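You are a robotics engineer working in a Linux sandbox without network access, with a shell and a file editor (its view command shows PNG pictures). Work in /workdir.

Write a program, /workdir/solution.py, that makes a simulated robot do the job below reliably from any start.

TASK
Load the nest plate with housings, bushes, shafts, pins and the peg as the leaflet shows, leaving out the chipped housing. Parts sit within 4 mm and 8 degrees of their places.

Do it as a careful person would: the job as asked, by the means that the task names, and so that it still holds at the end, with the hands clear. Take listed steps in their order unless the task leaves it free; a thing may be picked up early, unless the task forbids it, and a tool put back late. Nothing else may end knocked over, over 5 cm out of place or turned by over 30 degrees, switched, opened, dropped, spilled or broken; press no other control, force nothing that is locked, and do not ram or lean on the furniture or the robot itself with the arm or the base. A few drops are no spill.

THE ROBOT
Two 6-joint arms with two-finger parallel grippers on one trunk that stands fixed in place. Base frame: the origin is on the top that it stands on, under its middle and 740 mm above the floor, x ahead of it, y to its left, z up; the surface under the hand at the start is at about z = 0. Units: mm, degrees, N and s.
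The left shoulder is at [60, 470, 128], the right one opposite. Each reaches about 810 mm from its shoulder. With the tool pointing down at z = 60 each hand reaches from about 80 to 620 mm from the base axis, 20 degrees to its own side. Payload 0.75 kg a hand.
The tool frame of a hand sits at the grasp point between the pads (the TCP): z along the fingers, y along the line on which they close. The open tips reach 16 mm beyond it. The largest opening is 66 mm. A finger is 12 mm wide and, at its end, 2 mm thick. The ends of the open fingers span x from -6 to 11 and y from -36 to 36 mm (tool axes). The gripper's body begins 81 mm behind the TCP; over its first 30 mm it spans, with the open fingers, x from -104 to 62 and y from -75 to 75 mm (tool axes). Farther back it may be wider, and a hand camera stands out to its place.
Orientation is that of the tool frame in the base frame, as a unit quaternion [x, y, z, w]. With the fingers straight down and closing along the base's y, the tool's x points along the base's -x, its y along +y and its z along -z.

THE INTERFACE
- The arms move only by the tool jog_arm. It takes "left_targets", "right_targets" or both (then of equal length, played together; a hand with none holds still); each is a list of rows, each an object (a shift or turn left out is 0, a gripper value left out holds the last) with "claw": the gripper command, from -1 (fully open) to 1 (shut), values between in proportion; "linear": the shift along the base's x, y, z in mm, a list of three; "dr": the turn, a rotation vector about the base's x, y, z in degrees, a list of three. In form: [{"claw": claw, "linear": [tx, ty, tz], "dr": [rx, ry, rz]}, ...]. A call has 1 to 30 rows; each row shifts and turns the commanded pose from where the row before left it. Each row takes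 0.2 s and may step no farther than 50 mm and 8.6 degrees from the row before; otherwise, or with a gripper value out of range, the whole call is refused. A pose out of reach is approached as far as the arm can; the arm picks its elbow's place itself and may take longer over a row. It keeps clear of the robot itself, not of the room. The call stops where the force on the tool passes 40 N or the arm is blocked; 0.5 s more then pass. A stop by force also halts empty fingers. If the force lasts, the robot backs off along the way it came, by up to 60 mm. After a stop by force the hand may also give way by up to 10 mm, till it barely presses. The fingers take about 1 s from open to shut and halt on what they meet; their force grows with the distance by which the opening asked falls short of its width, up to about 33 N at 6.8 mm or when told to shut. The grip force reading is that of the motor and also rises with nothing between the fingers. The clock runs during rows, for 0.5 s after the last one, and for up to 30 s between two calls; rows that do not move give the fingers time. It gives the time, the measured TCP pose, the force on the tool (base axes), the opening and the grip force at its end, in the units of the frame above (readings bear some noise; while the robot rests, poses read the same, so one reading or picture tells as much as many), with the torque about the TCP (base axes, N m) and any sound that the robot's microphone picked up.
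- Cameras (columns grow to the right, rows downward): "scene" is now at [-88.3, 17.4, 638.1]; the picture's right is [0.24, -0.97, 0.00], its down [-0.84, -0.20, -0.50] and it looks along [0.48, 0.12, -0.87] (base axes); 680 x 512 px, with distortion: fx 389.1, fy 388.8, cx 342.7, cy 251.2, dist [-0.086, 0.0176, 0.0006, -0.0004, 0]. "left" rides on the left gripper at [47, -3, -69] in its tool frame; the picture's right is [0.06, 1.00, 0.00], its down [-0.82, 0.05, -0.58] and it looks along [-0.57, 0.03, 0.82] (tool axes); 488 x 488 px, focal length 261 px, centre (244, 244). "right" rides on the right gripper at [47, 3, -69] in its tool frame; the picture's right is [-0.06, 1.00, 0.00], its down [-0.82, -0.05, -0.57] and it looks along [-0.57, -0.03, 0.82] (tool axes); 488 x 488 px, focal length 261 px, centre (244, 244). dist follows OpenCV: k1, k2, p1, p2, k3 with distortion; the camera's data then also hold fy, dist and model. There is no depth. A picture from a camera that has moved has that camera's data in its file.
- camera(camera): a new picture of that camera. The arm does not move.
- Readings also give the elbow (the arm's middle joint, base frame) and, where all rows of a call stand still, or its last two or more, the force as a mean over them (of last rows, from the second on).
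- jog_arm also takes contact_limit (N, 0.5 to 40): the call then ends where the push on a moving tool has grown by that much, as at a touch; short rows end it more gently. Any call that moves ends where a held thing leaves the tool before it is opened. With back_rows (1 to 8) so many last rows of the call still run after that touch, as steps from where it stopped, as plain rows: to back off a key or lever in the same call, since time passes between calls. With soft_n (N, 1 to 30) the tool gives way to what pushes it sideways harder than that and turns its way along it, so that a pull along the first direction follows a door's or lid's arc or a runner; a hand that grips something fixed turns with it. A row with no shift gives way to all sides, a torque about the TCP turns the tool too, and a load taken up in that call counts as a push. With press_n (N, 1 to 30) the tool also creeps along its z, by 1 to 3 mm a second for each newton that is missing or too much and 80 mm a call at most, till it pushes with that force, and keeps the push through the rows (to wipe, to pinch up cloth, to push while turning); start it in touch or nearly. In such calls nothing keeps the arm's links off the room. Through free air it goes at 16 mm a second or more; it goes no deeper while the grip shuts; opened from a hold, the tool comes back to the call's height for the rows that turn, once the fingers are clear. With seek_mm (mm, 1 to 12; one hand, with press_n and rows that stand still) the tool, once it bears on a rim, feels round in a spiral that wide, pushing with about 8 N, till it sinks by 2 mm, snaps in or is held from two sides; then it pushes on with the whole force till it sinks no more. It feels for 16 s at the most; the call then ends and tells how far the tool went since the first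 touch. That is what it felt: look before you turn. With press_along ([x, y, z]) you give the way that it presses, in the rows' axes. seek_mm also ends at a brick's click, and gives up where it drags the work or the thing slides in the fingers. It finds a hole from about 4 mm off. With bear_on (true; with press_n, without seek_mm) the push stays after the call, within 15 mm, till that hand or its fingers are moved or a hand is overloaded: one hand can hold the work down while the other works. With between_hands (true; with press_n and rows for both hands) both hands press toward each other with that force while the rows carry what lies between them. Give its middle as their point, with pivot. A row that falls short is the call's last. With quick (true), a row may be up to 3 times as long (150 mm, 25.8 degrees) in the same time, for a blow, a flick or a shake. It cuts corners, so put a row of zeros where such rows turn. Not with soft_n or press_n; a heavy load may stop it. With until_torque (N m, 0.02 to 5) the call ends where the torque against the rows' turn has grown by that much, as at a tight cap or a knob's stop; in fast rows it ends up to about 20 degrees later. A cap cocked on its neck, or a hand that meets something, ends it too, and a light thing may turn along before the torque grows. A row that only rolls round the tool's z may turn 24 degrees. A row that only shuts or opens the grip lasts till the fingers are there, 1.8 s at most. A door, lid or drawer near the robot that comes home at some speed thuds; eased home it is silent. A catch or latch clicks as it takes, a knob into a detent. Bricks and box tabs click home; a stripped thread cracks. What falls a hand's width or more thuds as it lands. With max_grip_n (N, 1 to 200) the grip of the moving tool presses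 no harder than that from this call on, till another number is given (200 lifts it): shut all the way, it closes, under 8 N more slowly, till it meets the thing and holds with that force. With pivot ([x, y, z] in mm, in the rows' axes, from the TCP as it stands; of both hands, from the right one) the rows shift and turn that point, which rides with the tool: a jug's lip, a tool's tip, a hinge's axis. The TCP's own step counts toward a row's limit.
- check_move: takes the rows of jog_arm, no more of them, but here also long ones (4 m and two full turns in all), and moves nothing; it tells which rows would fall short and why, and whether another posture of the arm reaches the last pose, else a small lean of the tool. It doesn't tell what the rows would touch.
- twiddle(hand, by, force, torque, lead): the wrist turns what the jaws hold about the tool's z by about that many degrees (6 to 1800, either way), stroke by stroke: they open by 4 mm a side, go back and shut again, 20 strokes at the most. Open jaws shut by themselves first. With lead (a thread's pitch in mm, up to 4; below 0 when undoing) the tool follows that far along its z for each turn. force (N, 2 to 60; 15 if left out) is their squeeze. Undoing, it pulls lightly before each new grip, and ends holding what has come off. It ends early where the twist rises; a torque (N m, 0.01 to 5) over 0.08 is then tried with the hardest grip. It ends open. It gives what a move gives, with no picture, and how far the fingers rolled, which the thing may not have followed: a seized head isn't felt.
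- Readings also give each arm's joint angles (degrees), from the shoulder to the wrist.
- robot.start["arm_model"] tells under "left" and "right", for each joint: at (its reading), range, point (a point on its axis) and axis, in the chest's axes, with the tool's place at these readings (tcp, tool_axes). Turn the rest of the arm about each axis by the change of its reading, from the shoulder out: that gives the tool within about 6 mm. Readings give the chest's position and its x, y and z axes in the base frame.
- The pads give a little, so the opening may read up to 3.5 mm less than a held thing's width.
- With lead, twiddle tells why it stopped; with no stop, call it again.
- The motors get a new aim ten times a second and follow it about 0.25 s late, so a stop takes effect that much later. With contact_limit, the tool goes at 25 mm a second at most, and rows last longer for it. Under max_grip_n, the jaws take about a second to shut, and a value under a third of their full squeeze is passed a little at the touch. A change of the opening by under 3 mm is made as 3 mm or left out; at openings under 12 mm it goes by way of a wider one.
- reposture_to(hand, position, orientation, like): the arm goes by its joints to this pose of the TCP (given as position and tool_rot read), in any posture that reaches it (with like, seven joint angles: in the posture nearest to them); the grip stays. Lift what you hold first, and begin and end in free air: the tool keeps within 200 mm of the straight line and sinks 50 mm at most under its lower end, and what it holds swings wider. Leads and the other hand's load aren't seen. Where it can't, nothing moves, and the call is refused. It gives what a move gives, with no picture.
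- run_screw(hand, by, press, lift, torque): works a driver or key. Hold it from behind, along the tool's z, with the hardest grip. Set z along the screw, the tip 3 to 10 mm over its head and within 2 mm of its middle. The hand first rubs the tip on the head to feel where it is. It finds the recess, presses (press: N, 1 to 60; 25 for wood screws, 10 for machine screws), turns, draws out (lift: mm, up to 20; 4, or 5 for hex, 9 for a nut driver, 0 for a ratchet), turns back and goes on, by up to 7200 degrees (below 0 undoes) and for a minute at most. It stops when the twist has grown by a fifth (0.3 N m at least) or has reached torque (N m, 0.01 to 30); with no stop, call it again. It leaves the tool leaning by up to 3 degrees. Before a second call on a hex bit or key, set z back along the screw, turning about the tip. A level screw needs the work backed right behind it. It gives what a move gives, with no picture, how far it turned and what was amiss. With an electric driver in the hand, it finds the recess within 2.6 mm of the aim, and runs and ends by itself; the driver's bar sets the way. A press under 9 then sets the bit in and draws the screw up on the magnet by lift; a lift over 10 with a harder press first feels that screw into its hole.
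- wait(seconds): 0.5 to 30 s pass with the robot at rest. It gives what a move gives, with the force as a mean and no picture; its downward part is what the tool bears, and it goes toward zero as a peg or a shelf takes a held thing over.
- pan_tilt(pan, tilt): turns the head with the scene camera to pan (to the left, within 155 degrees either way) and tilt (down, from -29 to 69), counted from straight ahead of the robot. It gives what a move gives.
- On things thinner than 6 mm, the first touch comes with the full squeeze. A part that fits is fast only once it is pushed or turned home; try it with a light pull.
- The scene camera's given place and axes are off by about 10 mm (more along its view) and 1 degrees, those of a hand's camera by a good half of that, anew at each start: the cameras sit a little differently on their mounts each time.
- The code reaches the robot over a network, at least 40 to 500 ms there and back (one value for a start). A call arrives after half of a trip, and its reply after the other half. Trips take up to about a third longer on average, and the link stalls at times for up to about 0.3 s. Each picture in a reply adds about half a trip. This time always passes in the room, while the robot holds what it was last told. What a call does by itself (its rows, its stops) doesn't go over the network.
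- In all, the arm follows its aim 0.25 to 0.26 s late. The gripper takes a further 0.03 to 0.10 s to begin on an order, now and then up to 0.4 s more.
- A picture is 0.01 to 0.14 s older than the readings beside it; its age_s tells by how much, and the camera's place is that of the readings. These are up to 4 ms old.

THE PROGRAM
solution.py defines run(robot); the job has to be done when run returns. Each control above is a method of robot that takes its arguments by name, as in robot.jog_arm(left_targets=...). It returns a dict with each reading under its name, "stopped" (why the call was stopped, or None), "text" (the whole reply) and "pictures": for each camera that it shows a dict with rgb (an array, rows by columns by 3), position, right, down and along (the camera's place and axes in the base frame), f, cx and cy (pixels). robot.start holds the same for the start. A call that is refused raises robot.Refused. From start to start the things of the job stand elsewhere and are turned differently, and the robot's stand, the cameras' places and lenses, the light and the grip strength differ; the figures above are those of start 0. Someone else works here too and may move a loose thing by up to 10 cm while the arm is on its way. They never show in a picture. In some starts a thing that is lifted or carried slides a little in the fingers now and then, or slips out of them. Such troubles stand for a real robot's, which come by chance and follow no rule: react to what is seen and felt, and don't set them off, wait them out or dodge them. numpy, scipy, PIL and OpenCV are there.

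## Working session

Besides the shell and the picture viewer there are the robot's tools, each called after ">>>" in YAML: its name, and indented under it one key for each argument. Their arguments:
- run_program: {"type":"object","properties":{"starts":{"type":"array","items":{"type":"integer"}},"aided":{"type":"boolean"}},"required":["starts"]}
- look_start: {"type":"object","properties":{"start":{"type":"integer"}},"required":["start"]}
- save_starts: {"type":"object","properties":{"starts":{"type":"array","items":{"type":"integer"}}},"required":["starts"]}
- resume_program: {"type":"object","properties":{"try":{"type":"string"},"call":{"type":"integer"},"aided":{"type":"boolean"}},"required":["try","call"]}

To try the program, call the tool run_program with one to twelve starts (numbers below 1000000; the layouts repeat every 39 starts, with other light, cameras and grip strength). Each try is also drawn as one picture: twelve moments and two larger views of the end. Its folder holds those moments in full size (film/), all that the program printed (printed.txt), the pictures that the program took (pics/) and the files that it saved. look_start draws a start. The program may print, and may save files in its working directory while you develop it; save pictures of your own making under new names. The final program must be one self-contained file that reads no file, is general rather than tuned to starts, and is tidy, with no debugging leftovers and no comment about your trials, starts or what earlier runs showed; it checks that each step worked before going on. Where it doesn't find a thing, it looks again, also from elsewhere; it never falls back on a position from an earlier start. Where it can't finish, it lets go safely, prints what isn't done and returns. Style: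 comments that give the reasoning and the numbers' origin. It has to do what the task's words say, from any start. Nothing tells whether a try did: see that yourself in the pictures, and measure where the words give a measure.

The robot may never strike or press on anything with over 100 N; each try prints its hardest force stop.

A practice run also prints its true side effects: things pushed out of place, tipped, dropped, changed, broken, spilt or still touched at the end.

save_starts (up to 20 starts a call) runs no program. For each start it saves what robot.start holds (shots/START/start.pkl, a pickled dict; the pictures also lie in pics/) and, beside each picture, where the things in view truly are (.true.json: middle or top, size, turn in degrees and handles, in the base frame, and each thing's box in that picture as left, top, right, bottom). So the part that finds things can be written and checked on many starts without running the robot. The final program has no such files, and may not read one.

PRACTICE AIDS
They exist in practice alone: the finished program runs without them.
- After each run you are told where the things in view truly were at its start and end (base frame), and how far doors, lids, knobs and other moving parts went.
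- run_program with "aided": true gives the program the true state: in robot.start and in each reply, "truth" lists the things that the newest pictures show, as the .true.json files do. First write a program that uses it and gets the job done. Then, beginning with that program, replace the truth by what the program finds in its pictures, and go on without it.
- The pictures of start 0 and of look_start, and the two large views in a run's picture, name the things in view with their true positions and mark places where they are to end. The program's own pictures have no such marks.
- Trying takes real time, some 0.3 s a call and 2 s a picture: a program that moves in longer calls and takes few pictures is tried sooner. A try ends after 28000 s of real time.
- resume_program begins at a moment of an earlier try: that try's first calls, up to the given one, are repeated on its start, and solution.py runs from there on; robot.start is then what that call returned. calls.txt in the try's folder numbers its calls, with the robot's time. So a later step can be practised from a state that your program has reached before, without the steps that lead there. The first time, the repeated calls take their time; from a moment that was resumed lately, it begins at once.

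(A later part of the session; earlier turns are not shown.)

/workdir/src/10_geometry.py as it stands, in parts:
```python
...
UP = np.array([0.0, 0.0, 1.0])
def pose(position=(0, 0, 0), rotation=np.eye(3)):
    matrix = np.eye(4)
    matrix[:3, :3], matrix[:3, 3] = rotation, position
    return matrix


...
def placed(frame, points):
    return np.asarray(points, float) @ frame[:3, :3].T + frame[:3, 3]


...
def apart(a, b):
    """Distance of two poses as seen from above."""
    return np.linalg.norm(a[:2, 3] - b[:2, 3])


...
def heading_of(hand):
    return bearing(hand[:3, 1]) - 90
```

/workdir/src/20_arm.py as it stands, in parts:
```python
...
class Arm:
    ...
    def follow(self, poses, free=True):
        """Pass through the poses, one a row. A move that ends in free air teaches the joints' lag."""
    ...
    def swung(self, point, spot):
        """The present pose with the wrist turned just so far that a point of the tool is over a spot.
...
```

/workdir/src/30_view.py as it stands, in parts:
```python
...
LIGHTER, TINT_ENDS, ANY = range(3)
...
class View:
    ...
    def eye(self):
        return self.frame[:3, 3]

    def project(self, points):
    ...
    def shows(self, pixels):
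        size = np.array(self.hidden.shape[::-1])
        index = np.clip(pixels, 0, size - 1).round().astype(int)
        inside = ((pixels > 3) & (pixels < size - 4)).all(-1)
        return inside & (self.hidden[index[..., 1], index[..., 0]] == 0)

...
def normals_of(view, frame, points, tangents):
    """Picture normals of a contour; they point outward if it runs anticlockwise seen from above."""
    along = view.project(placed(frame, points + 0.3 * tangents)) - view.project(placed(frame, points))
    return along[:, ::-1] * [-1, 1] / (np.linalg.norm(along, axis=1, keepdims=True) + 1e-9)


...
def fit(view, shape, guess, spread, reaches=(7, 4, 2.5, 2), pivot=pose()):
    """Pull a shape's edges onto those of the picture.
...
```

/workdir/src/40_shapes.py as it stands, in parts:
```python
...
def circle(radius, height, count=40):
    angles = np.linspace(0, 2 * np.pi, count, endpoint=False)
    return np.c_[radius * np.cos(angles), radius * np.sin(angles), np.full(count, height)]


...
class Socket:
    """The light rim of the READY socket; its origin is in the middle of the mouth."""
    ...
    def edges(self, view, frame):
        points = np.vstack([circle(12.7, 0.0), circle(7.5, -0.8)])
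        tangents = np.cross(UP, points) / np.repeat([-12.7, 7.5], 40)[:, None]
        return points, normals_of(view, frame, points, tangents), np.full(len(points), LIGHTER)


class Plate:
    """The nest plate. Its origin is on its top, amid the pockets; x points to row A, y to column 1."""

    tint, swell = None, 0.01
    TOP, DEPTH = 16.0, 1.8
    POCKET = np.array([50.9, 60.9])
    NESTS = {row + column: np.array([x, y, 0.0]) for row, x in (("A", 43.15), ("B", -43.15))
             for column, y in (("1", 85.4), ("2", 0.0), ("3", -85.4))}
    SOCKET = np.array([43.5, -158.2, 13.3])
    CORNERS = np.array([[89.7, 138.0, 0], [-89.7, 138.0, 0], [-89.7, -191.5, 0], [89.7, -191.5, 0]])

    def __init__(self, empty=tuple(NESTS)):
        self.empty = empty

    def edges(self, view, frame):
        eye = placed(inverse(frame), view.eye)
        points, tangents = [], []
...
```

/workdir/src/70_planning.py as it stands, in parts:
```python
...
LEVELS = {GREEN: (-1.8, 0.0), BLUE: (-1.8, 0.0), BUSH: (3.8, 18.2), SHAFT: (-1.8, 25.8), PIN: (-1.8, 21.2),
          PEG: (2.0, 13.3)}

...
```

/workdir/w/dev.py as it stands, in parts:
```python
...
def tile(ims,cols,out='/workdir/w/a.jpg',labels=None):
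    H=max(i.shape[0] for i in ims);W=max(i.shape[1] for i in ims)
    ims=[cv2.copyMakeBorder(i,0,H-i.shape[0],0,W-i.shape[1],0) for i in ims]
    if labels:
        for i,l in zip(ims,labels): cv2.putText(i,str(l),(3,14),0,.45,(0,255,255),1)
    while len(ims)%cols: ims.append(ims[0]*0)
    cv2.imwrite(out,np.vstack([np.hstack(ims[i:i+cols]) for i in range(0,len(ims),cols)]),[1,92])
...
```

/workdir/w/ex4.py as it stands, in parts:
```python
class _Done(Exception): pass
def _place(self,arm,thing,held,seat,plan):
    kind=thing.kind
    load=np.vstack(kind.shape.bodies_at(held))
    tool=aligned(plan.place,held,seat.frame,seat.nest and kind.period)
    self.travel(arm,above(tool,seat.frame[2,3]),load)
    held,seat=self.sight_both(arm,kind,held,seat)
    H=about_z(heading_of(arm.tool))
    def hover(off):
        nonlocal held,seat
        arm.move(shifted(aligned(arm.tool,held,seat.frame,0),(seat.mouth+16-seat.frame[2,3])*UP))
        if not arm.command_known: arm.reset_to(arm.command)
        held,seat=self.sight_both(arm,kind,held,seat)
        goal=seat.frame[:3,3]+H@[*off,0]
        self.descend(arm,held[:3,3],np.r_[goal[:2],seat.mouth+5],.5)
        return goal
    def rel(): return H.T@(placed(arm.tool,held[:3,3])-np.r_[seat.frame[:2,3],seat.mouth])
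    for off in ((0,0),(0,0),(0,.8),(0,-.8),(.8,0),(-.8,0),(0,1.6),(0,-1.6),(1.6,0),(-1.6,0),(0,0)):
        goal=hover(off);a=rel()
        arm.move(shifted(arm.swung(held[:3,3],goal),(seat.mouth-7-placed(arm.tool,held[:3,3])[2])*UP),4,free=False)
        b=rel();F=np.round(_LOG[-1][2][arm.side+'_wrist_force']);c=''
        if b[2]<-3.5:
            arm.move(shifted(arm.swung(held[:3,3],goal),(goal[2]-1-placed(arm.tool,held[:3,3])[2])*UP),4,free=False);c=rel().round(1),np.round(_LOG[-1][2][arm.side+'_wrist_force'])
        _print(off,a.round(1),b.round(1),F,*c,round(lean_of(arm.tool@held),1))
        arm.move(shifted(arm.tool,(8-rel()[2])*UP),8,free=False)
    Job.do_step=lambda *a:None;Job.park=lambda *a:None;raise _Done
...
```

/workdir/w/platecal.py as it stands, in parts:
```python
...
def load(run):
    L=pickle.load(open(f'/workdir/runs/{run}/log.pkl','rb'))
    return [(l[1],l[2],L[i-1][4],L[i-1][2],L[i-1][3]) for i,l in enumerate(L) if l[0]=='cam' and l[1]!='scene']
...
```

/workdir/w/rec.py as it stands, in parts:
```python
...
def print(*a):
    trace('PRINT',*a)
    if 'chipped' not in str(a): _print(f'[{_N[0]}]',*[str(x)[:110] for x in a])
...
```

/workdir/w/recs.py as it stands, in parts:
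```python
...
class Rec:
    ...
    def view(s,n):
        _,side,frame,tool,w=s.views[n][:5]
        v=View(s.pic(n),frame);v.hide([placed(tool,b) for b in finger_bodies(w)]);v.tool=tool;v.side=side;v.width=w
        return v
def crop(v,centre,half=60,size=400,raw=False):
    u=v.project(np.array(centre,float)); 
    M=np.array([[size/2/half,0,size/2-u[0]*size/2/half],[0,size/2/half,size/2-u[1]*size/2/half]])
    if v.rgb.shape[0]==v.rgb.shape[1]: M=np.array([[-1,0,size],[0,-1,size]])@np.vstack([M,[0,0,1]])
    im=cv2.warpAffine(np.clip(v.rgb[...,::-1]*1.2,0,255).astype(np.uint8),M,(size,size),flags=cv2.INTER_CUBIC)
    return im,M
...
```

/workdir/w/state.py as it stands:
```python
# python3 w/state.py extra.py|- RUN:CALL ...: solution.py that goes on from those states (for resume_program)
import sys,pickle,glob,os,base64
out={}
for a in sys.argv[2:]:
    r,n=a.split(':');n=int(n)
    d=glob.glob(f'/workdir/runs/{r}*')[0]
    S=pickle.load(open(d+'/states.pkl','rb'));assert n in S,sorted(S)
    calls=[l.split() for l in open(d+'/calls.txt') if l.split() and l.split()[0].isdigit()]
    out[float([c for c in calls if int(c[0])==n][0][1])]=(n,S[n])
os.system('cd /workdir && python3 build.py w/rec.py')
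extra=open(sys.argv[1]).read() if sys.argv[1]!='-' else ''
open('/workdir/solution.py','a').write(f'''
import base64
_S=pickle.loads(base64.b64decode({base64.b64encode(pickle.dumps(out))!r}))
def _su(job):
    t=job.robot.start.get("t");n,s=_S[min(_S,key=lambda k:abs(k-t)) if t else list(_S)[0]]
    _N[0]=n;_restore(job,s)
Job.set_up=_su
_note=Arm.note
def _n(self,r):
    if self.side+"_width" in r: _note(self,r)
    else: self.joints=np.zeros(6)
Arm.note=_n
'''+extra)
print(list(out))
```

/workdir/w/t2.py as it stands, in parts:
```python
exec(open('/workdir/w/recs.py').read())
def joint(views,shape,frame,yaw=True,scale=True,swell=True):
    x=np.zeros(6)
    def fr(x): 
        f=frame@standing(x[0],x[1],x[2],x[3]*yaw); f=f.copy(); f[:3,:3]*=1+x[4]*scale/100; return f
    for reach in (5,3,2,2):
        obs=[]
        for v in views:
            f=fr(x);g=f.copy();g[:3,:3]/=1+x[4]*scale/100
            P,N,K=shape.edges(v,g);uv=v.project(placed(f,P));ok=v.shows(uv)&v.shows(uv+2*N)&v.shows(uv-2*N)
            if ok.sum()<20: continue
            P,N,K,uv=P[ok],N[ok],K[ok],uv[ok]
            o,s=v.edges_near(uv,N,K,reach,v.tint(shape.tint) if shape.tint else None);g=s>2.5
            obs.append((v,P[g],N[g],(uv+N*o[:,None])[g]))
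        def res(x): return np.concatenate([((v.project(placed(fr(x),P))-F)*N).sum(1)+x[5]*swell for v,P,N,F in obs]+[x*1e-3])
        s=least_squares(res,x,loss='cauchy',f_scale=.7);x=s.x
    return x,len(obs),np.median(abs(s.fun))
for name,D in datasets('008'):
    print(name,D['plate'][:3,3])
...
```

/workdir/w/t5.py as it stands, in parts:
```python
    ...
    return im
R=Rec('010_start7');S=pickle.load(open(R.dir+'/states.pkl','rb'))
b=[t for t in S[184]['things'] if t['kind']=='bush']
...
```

>>> resume_program:
  try: "runs/010_start5"
  call: 330

```text
start 5: the program ran to its end; ended at 674 s after 95 calls; force stops 0; side effects: np shaft is still touched; picture: runs/012_start5/film.png
truly, at the start (base frame, mm): printed housing middle [323.0, 174.0, 10.0], turned 76.0 degrees; printed housing middle [555.0, 332.0, 12.0], turned -47.0 degrees; flanged bush middle [283.0, -259.0, 11.0], turned -12.0 degrees; steel shaft middle [295.0, -361.0, 38.0], turned -94.0 degrees; thick pin middle [377.0, -279.0, 29.0], turned -155.0 degrees; printed housing middle [415.0, 346.0, 10.0], turned -165.0 degrees; printed housing middle [327.0, 445.0, 12.0], turned 62.0 degrees; flanged bush middle [524.0, -502.0, 11.0], turned 10.0 degrees; steel shaft middle [291.0, -417.0, 38.0], turned -94.0 degrees; thick pin middle [98.0, -291.0, 29.0], turned -80.0 degrees; printed housing middle [208.0, 431.0, 10.0], turned -83.0 degrees; printed housing middle [137.0, 269.0, 12.0], turned -112.0 degrees; flanged bush middle [494.0, -240.0, 11.0], turned -17.0 degrees; steel shaft middle [287.0, -472.0, 38.0], turned -94.0 degrees; thick pin middle [657.0, -393.0, 29.0], turned -150.0 degrees; ready peg middle [453.0, 19.0, 17.0], turned 43.0 degrees
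truly, at the end (base frame, mm): printed housing middle [367.0, -108.0, 24.0], turned 90.0 degrees; printed housing middle [282.0, -109.0, 26.0], turned -90.0 degrees; flanged bush middle [281.0, -22.0, 31.0], turned 4.0 degrees; steel shaft middle [371.0, 64.0, 85.0], turned -65.0 degrees; thick pin middle [377.0, -279.0, 29.0], turned -155.0 degrees; printed housing middle [281.0, -22.0, 24.0], turned 90.0 degrees; printed housing middle [283.0, 61.0, 26.0], turned 90.0 degrees; flanged bush middle [368.0, -108.0, 31.0], turned 74.0 degrees; steel shaft middle [281.0, -22.0, 47.0], turned -35.0 degrees; thick pin middle [98.0, -291.0, 29.0], turned -80.0 degrees; printed housing middle [369.0, 62.0, 24.0], turned -90.0 degrees; printed housing middle [369.0, -24.0, 26.0], turned -90.0 degrees; flanged bush middle [370.0, 62.0, 31.0], turned 23.0 degrees; steel shaft middle [367.0, -108.0, 47.0], turned -40.0 degrees; thick pin middle [657.0, -393.0, 29.0], turned -150.0 degrees; ready peg middle [453.0, 19.0, 17.0], turned 43.0 degrees
(0, 0) [ 0.1 -0.2  4.2] [-0.1 -0.4 -5.8] [-0.  1.  0.] [  0.8   0.3 -27.5] [0. 0. 2.] 0.5
(0, 0) [-0.2  0.   4. ] [ 1.3  0.4 -2. ] [-0. -1.  4.] 0.4
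(0, 0.8) [0.2 1.3 3.3] [-0.3  0.3 -4.6] [2. 1. 1.] [  0.   -0.1 -26.6] [2. 1. 0.] 0.0
(0, -0.8) [ 0.4 -1.   6.5] [ 1.4 -0.4 -1.9] [-1.  1.  6.] 0.7
(0.8, 0) [0.2 0.  1.6] [5.1 0.4 0.1] [0. 0. 5.] 1.5
(-0.8, 0) [-0.4  0.2  3.4] [ 1.6 -0.3 -1.1] [-1.  1.  7.] 0.5
(0, 1.6) [0.1 1.6 3.8] [ 2.8  1.7 -2.1] [1. 1. 8.] 0.7
(0, -1.6) [-0.4 -1.2  3.8] [ 1.4 -0.7 -1.7] [ 0. -1.  5.] 0.8
(1.6, 0) [1.8 0.1 2.6] [ 2.9 -0.3 -0.8] [-2. -1.  7.] 1.1
(-1.6, 0) [-1.5  1.7  2. ] [-2.2  0.2 -8.2] [0. 1. 1.] [ -1.9  -0.6 -27.5] [1. 1. 3.] 0.8
(0, 0) [-0.2  1.1  0.4] [ 2.8 -0.2 -2. ] [-2. -2.  4.] 0.3
```

>>> resume_program:
  try: "runs/010_start10"
  call: 473

```text
start 10: the program ran to its end; ended at 1145 s after 99 calls; force stops 0; side effects: np peg is still touched; picture: runs/013_start10/film.png
truly, at the start (base frame, mm): printed housing middle [267.0, 373.0, 10.0], turned 166.0 degrees; printed housing middle [317.0, 521.0, 12.0], turned -110.0 degrees; flanged bush middle [460.0, 95.0, 11.0], turned -51.0 degrees; steel shaft middle [294.0, -152.0, 38.0], turned -65.0 degrees; thick pin middle [189.0, 111.0, 29.0], turned -153.0 degrees; printed housing middle [595.0, 507.0, 10.0], turned 11.0 degrees; printed housing middle [398.0, 535.0, 12.0], turned -1.0 degrees; flanged bush middle [167.0, -192.0, 11.0], turned 161.0 degrees; steel shaft middle [317.0, -202.0, 38.0], turned -65.0 degrees; thick pin middle [508.0, -349.0, 29.0], turned 144.0 degrees; printed housing middle [499.0, 552.0, 10.0], turned 63.0 degrees; printed housing middle [568.0, 424.0, 12.0], turned 26.0 degrees; flanged bush middle [624.0, -149.0, 11.0], turned -28.0 degrees; steel shaft middle [341.0, -253.0, 38.0], turned -65.0 degrees; thick pin middle [201.0, -98.0, 29.0],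 turned -73.0 degrees; ready peg middle [559.0, -180.0, 17.0], turned 41.0 degrees
truly, at the end (base frame, mm): printed housing middle [283.0, 176.0, 24.0], turned 90.0 degrees; printed housing middle [283.0, 261.0, 26.0], turned -90.0 degrees; flanged bush middle [283.0, 175.0, 31.0], turned -61.0 degrees; steel shaft middle [368.0, 262.0, 47.0], turned -4.0 degrees; thick pin middle [283.0, 262.0, 43.0], turned -122.0 degrees; printed housing middle [367.0, 92.0, 24.0], turned -90.0 degrees; printed housing middle [283.0, 92.0, 26.0], turned -90.0 degrees; flanged bush middle [367.0, 262.0, 31.0], turned -154.0 degrees; steel shaft middle [367.0, 92.0, 47.0], turned -36.0 degrees; thick pin middle [284.0, 93.0, 43.0], turned -155.0 degrees; printed housing middle [367.0, 262.0, 24.0], turned 90.0 degrees; printed housing middle [369.0, 176.0, 26.0], turned 90.0 degrees; flanged bush middle [367.0, 92.0, 31.0], turned 2.0 degrees; steel shaft middle [283.0, 175.0, 47.0], turned -20.0 degrees; thick pin middle [369.0, 175.0, 43.0], turned -42.0 degrees; ready peg middle [368.0, 18.0, 54.0], turned 70.0 degrees
(0, 0) [-0.7  0.7  1.6] [0.3 0.4 0.9] [-3. -5.  9.] 0.6
(0, 0) [ 3.3 -0.7  6.3] [ 5.4 -0.7  2.3] [-0.  0.  9.] 1.4
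(0, 0.8) [-0.3  1.3  4.2] [3.9 0.2 2.1] [-2. -1.  8.] 0.6
(0, -0.8) [-0.8 -0.1  2.3] [ 2.5 -0.1  1.4] [-1. -1. 12.] 0.9
(0.8, 0) [ 1.4 -0.   2.7] [4.4 0.  2.4] [1. 1. 9.] 2.0
(-0.8, 0) [-1.  -0.1  2.7] [ 0.5 -0.1  0.9] [-0. -3. 11.] 0.9
(0, 1.6) [-1.5  1.8  2.2] [2.6 0.8 0.3] [-0. -3. 12.] 0.6
(0, -1.6) [-1.3 -0.7  1.3] [ 1.4 -0.3  1.3] [-1. -1. 10.] 4.0
(1.6, 0) [ 1.6 -0.6  2.6] [ 4.7 -0.5  2. ] [-1.  1.  9.] 1.1
(-1.6, 0) [-1.  -0.   2.3] [-2.1  0.7 -6.3] [1. 1. 1.] [ -1.4   0.4 -11.7] [2. 0. 4.] 0.4
(0, 0) [-0.4  0.6  2. ] [-1.2 -0.2 -8.3] [0. 1. 3.] [ -0.5   0.1 -11.9] [-1.  0.  5.] 0.9
```

```bash
cd /workdir && cat > w/t7.py <<'E'
exec(open('/workdir/w/recs.py').read())
src2=open('/workdir/w/t2.py').read();exec(src2[src2.index('def joint'):src2.index('for name,D')])
class Ring:
    tint=None;swell=2
    def __init__(s,r,sign): s.r=r;s.sign=sign
    def edges(s,view,frame):
        p=circle(s.r,0.);return p,normals_of(view,frame,p,s.sign*np.cross(UP,p)/s.r),np.full(len(p),LIGHTER)
ims=[]
for run in ('010_start6','010_start7','010_start9','010_start10'):
    R=Rec(run);S=pickle.load(open(R.dir+'/states.pkl','rb'));ks=sorted(S);plate=S[ks[0]]['plate'];c=plate@pose(Plate.SOCKET)
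    V=[]
    for n in R.views:
        if 34<n<ks[-2]+22 and np.linalg.norm(R.views[n][2][:3,3]-c[:3,3])<260:
            v=R.view(n)
            if v.shows(v.project(placed(c,circle(14,0)))).all() and fit(v,Socket(),c,[3,3,2,.1,.1,.1]).support>.6: V.append(v)
    for r,sg in ((12.7,-1),(7.5,1)):
        x,m,e=joint(V,Ring(r,sg),c,yaw=False,swell=False);print(run,r,'xy',x[:2]+Plate.SOCKET[:2],'z',(c[2,3]+x[2]).round(2),'r',round(r*(1+x[4]/100),2),m,round(e,2))
    V.sort(key=lambda v:np.linalg.norm(v.eye-c[:3,3]))
    for v in (V[0],max(V,key=lambda v:apart(v.frame,c)/(v.eye[2]-30))): ims.append(crop(v,c[:3,3],38,320)[0])
tile(ims,4)
E
python3 w/t7.py
```

```text
Traceback (most recent call last):
  File "/workdir/w/t7.py", line 10, in <module>
    R=Rec(run);S=pickle.load(open(R.dir+'/states.pkl','rb'));ks=sorted(S);plate=S[ks[0]]['plate'];c=plate@pose(Plate.SOCKET)
                             ~~~~^^^^^^^^^^^^^^^^^^^^^^^^^^
FileNotFoundError: [Errno 2] No such file or directory: '/workdir/runs/010_start6/states.pkl'
```

View /workdir/w/a.jpg

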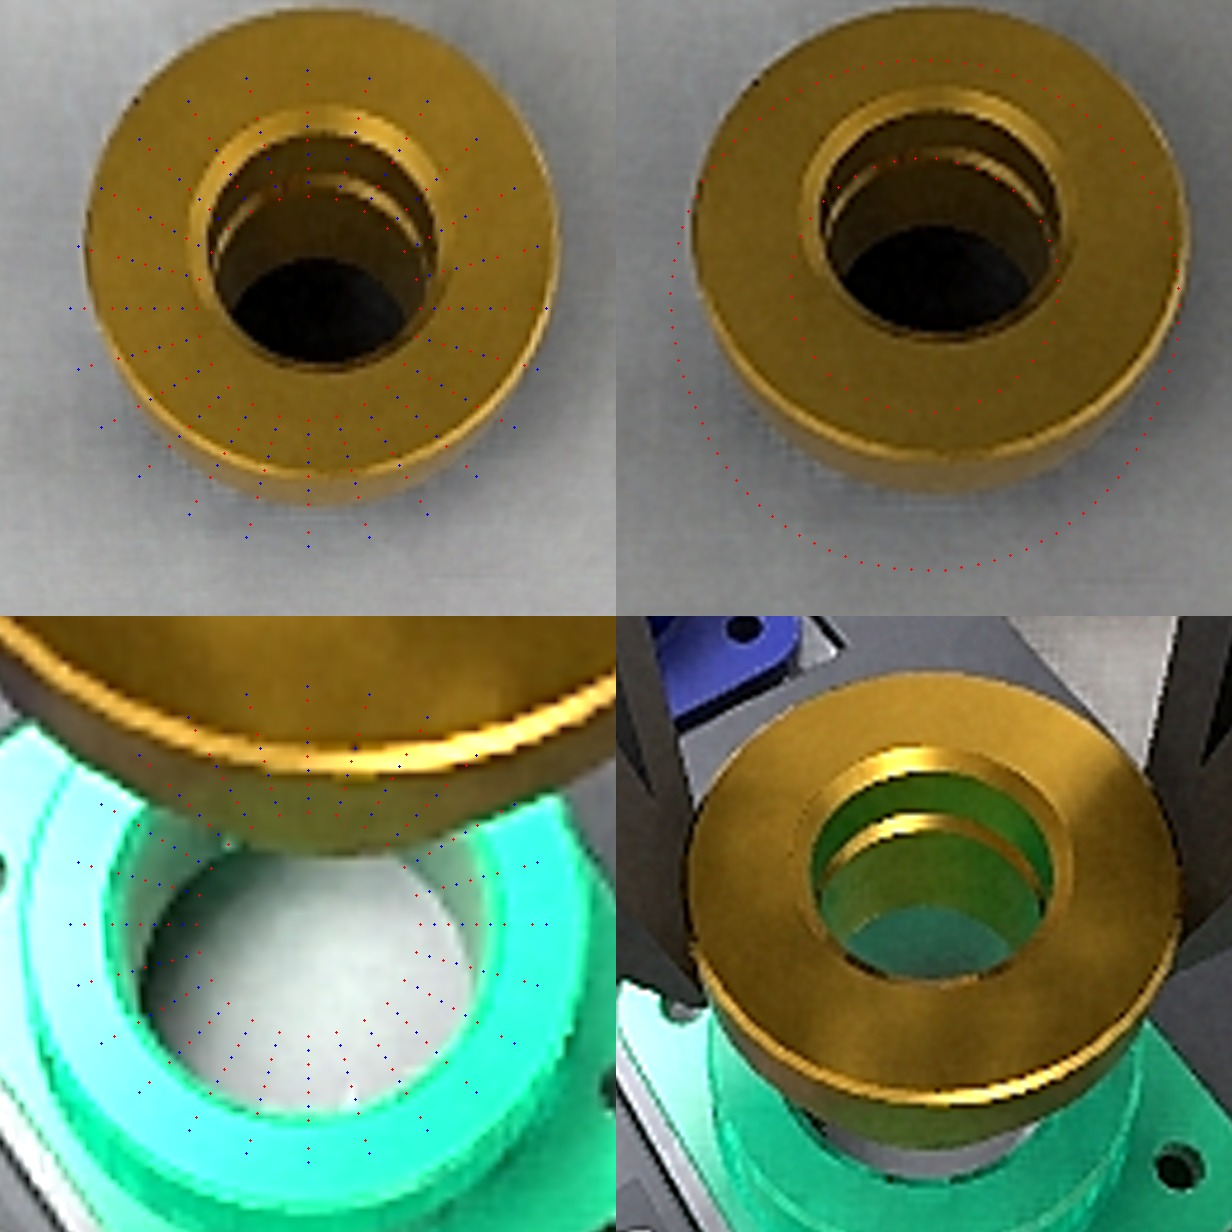

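```bash
cd /workdir && sed -i "s/('010_start6','010_start7','010_start9','010_start10')/('010_start5','010_start7','010_start8','010_start10')/" w/t7.py && python3 w/t7.py && echo ok
```

```text
010_start5 12.7 xy [  42.58 -159.6 ] z 31.2 r 12.47 12 0.44
010_start5 7.5 xy [  42.46 -159.58] z 30.69 r 7.4 12 0.43
010_start7 12.7 xy [  43.43 -158.64] z 31.62 r 12.43 14 0.64
010_start7 7.5 xy [  43.18 -158.68] z 31.46 r 7.5 14 0.68
010_start8 12.7 xy [  42.55 -158.79] z 32.44 r 12.52 17 0.34
010_start8 7.5 xy [  42.27 -158.38] z 32.46 r 7.07 17 0.38
010_start10 12.7 xy [  42.33 -160.3 ] z 32.58 r 12.33 6 0.41
010_start10 7.5 xy [  42.08 -160.32] z 31.82 r 7.61 6 0.45
ok
```

```bash
cd /workdir
sed -i 's/SOCKET = np.array(\[43.5, -158.2, 13.3\])/SOCKET = np.array([42.8, -159.2, 16.0])/; s/circle(12.7, 0.0), circle(7.5, -0.8)/circle(12.45, 0.0), circle(7.4, -0.4)/; s/np.repeat(\[-12.7, 7.5\], 40)/np.repeat([-12.45, 7.4], 40)/' src/40_shapes.py && sed -i 's/PEG: (2.0, 13.3)/PEG: (2.0, 16.0)/' src/70_planning.py && python3 - <<'E'
s=open('w/ex4.py').read()
s=s.replace("""        if b[2]<-3.5:
""","""        for radius in (2.,3.5):
            if rel()[2]>-3.5:
                th=np.radians(np.arange(0,721,45)+heading_of(arm.tool)+180)
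                spots=list(goal+radius*np.c_[np.cos(th),np.sin(th),0*th])+[goal]
                arm.follow([arm.swung(held[:3,3],p) for p in spots],free=False)
                F=f'{F} W{radius}{rel().round(1)}{np.round(_LOG[-1][2][arm.side+"_wrist_force"])}'
        if rel()[2]<-3.5:
""").replace("((0,0),(0,0),(0,.8),(0,-.8),(.8,0),(-.8,0),(0,1.6),(0,-1.6),(1.6,0),(-1.6,0),(0,0))","((0,0),(0,0),(0,.8),(.8,0),(-.8,0),(0,1.6),(0,-1.6),(1.6,0),(-1.6,0),(2.4,0),(-2.4,0))")
open('w/ex4.py','w').write(s)
E
python3 w/state.py w/ex4.py 010_start5:330 010_start10:473
```

```text
[528.6, 960.9]
```

>>> resume_program:
  try: "runs/010_start10"
  call: 473

```text
start 10: the program ran to its end; ended at 1175 s after 107 calls; force stops 0; side effects: np peg is still touched; picture: runs/014_start10/film.png
truly, at the start (base frame, mm): printed housing middle [267.0, 373.0, 10.0], turned 166.0 degrees; printed housing middle [317.0, 521.0, 12.0], turned -110.0 degrees; flanged bush middle [460.0, 95.0, 11.0], turned -51.0 degrees; steel shaft middle [294.0, -152.0, 38.0], turned -65.0 degrees; thick pin middle [189.0, 111.0, 29.0], turned -153.0 degrees; printed housing middle [595.0, 507.0, 10.0], turned 11.0 degrees; printed housing middle [398.0, 535.0, 12.0], turned -1.0 degrees; flanged bush middle [167.0, -192.0, 11.0], turned 161.0 degrees; steel shaft middle [317.0, -202.0, 38.0], turned -65.0 degrees; thick pin middle [508.0, -349.0, 29.0], turned 144.0 degrees; printed housing middle [499.0, 552.0, 10.0], turned 63.0 degrees; printed housing middle [568.0, 424.0, 12.0], turned 26.0 degrees; flanged bush middle [624.0, -149.0, 11.0], turned -28.0 degrees; steel shaft middle [341.0, -253.0, 38.0], turned -65.0 degrees; thick pin middle [201.0, -98.0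, 29.0], turned -73.0 degrees; ready peg middle [559.0, -180.0, 17.0], turned 41.0 degrees
truly, at the end (base frame, mm): printed housing middle [283.0, 176.0, 24.0], turned 90.0 degrees; printed housing middle [283.0, 261.0, 26.0], turned -90.0 degrees; flanged bush middle [283.0, 175.0, 31.0], turned -61.0 degrees; steel shaft middle [368.0, 262.0, 47.0], turned -4.0 degrees; thick pin middle [283.0, 262.0, 43.0], turned -122.0 degrees; printed housing middle [367.0, 92.0, 24.0], turned -90.0 degrees; printed housing middle [283.0, 92.0, 26.0], turned -90.0 degrees; flanged bush middle [367.0, 262.0, 31.0], turned -154.0 degrees; steel shaft middle [367.0, 92.0, 47.0], turned -36.0 degrees; thick pin middle [284.0, 93.0, 43.0], turned -155.0 degrees; printed housing middle [367.0, 262.0, 24.0], turned 90.0 degrees; printed housing middle [369.0, 176.0, 26.0], turned 90.0 degrees; flanged bush middle [367.0, 92.0, 31.0], turned 2.0 degrees; steel shaft middle [283.0, 175.0, 47.0], turned -20.0 degrees; thick pin middle [369.0, 175.0, 43.0], turned -42.0 degrees; ready peg middle [367.0, 16.0, 55.0], turned 72.0 degrees
(0, 0) [0.7 0.7 1.1] [ 2.1 -0.2 -0.9] [-3. -6.  7.] W2.0[-1.2  0.1 -8.8][-1. -2.  1.] [ -0.4  -0.5 -14. ] [-1. -2.  2.] 0.7
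(0, 0) [-0.4 -0.   1.4] [ 0.6  0.1 -5.9] [-2.  1.  2.] [  0.7   0.  -13.4] [-1. -0.  1.] 2.4
(0, 0.8) [-0.5  1.3  1.2] [ 0.2  0.1 -7.8] [0. 2. 2.] [  0.7   0.3 -13.8] [ 0. -0.  5.] 0.1
(0.8, 0) [0.5 0.1 0.4] [-0.1 -0.  -7.5] [0. 1. 1.] [ -0.    0.1 -14. ] [-2. -2.  3.] 0.2
(-0.8, 0) [-1.8 -0.2  1.4] [-0.4  0.6 -6.5] [-0. -2.  1.] [  0.5   0.  -13.9] [2. 2. 6.] 0.3
(0, 1.6) [0.1 1.3 4.5] [ 0.2  0.8 -6.2] [0. 2. 2.] [  0.4   0.7 -12.1] [0. 1. 2.] 0.6
(0, -1.6) [ 0.3 -2.   6.5] [ 1.2 -0.2 -2.4] [ 0.  1. 10.] W2.0[-3.   0.  -9.3][-1.  0.  1.] [ -1.7  -0.1 -12.5] [-2. -3.  5.] 0.9
(1.6, 0) [2.5 0.3 1.1] [ 4.  -0.1 -0.5] [ 1.  2. 10.] W2.0[  0.6  -0.3 -10.7][3. 5. 2.] [  1.2  -0.  -12.4] [-4. -6.  3.] 5.9
(-1.6, 0) [-0.9  0.9 -1.1] [-0.6  0.3 -6.6] [2. 3. 1.] [ -0.3   0.2 -13.5] [1. 2. 6.] 0.8
(2.4, 0) [ 1.4 -0.3  0.1] [ 0.6  0.3 -7.3] [1. 1. 1.] [  1.6   0.3 -13.6] [1. 5. 8.] 0.8
(-2.4, 0) [-1.8 -0.9  1.9] [-0.8  0.3 -5.5] [0. 1. 2.] [ -0.9  -0.  -13.7] [-3. -4.  1.] 1.8
```

>>> resume_program:
  try: "runs/010_start5"
  call: 330

```text
start 5: the program ran to its end; ended at 716 s after 103 calls; force stops 0; side effects: np shaft is still touched; picture: runs/015_start5/film.png
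truly, at the start (base frame, mm): printed housing middle [323.0, 174.0, 10.0], turned 76.0 degrees; printed housing middle [555.0, 332.0, 12.0], turned -47.0 degrees; flanged bush middle [283.0, -259.0, 11.0], turned -12.0 degrees; steel shaft middle [295.0, -361.0, 38.0], turned -94.0 degrees; thick pin middle [377.0, -279.0, 29.0], turned -155.0 degrees; printed housing middle [415.0, 346.0, 10.0], turned -165.0 degrees; printed housing middle [327.0, 445.0, 12.0], turned 62.0 degrees; flanged bush middle [524.0, -502.0, 11.0], turned 10.0 degrees; steel shaft middle [291.0, -417.0, 38.0], turned -94.0 degrees; thick pin middle [98.0, -291.0, 29.0], turned -80.0 degrees; printed housing middle [208.0, 431.0, 10.0], turned -83.0 degrees; printed housing middle [137.0, 269.0, 12.0], turned -112.0 degrees; flanged bush middle [494.0, -240.0, 11.0], turned -17.0 degrees; steel shaft middle [287.0, -472.0, 38.0], turned -94.0 degrees; thick pin middle [657.0, -393.0, 29.0], turned -150.0 degrees; ready peg middle [453.0, 19.0, 17.0], turned 43.0 degrees
truly, at the end (base frame, mm): printed housing middle [367.0, -108.0, 24.0], turned 90.0 degrees; printed housing middle [282.0, -109.0, 26.0], turned -90.0 degrees; flanged bush middle [281.0, -22.0, 31.0], turned 4.0 degrees; steel shaft middle [370.0, 62.0, 84.0], turned -64.0 degrees; thick pin middle [377.0, -279.0, 29.0], turned -155.0 degrees; printed housing middle [281.0, -22.0, 24.0], turned 90.0 degrees; printed housing middle [283.0, 61.0, 26.0], turned 90.0 degrees; flanged bush middle [368.0, -108.0, 31.0], turned 74.0 degrees; steel shaft middle [281.0, -22.0, 47.0], turned -35.0 degrees; thick pin middle [98.0, -291.0, 29.0], turned -80.0 degrees; printed housing middle [369.0, 63.0, 24.0], turned -90.0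 degrees; printed housing middle [369.0, -24.0, 26.0], turned -90.0 degrees; flanged bush middle [369.0, 64.0, 31.0], turned 21.0 degrees; steel shaft middle [367.0, -108.0, 47.0], turned -40.0 degrees; thick pin middle [657.0, -393.0, 29.0], turned -150.0 degrees; ready peg middle [453.0, 19.0, 17.0], turned 43.0 degrees
(0, 0) [-0.1 -0.3  4.3] [ 0.7  1.3 -5.7] [1. 1. 2.] [  0.5  -0.6 -28.1] [1. 0. 2.] 0.2
(0, 0) [0.3 1.1 3.4] [ 0.9  0.9 -4.9] [0. 1. 1.] [  1.1  -0.7 -27.8] [0. 1. 3.] 0.5
(0, 0.8) [-0.6  0.5  3.1] [-0.1  0.  -6.4] [-1.  1.  1.] [ -0.2   0.7 -27.8] [-0. -2.  4.] 0.6
(0.8, 0) [ 0.9 -0.5  2.7] [ 1.2  0.4 -4.9] [2. 0. 1.] [  1.    0.5 -26.6] [0. 1. 1.] 0.4
(-0.8, 0) [-0.6 -0.1  6.6] [-0.6  0.8 -7. ] [1. 2. 1.] [ -0.5   0.2 -27.5] [-0.  1.  0.] 0.8
(0, 1.6) [-0.1  1.4  3. ] [ 0.1  1.2 -5.6] [1. 0. 1.] [  0.4   2.3 -27.7] [1. 2. 3.] 0.2
(0, -1.6) [-0.7 -3.4  3.8] [ 3.5 -2.1 -0.1] [1. 1. 6.] W2.0[ 1.5 -2.6  0.1][-2. -3.  4.] W3.5[ 1.7 -3.4 -0.2][2. 3. 9.] 0.8
(1.6, 0) [1.4 0.8 3.6] [ 2.3 -0.4 -2.3] [-1. -1.  6.] W2.0[ -1.9   0.9 -11. ][1. 2. 0.] [  0.8  -1.1 -27.6] [-0. -2.  4.] 2.2
(-1.6, 0) [-1.3  1.1  1.1] [-1.3  0.5 -6.9] [-0.  1.  1.] [ -0.7   0.4 -27.8] [0. 1. 5.] 0.7
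(2.4, 0) [ 1.6 -1.8  2.9] [ 5.5  1.4 -0. ] [0. 1. 6.] W2.0[ 3.6  1.3 -0.3][-1. -1.  6.] W3.5[ 2.7  1.4 -0.8][-1. -1.  5.] 0.9
(-2.4, 0) [-2.6  0.2  3.4] [ 0.1 -0.1 -0.8] [-1.  0.  7.] W2.0[-3.5 -0.5 -1.8][-1. -1.  6.] W3.5[-3.4 -0.3 -2. ][-0. -1.  7.] 0.4
```

```bash
cd /workdir && ls src w runs && wc -l src/* && cat build.py
```

```text
runs:
002_start1
004_start0
005_start0
005_start39
005_start78
006_start78
007_start1
007_start2
007_start3
007_start4
008_start1
008_start11
008_start19
008_start2
008_start28
008_start34
009_start3
010_start10
010_start5
010_start6
010_start7
010_start8
010_start9
011_start7
012_start5
013_start10
014_start10
015_start5

src:
10_geometry.py
20_arm.py
30_view.py
40_shapes.py
50_room.py
60_calibration.py
65_finding.py
70_planning.py
80_job.py

w:
R.pkl
a.jpg
ac.pkl
an2.py
armcal.py
armcal2.py
b.jpg
c.jpg
c1.py
c2.py
c3.py
c4.py
c5.py
c6.py
dev.py
ex1.py
ex2.py
ex3.py
ex4.py
fing.py
geo.py
geo2.py
geo3.py
geo4.py
jq.py
jq2.py
kin.py
lag.py
lay.png
layouts.py
m0.jpg
m1.jpg
m2.jpg
m3.jpg
m4.jpg
mont.py
pc.pkl
picks.pkl
picks.py
platecal.py
platecal2.py
rec.py
recs.py
replay.py
s1.py
s2.py
s3.py
s4.py
sheet.py
state.py
t1.py
t2.py
t3.py
t4.py
t5.py
t6.py
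t7.py
views.pkl
vis.py
  101 src/10_geometry.py
  169 src/20_arm.py
  188 src/30_view.py
  182 src/40_shapes.py
   87 src/50_room.py
   69 src/60_calibration.py
  205 src/65_finding.py
  116 src/70_planning.py
  363 src/80_job.py
 1480 total
import sys,glob
parts=sorted(glob.glob('/workdir/src/*.py'))+sys.argv[1:]
text=''.join(open(p).read() for p in parts).rstrip()+'\n'
if not sys.argv[1:]: text=''.join(l for l in text.splitlines(True) if not l.rstrip().endswith('#D'))
open('/workdir/solution.py','w').write(text)
```

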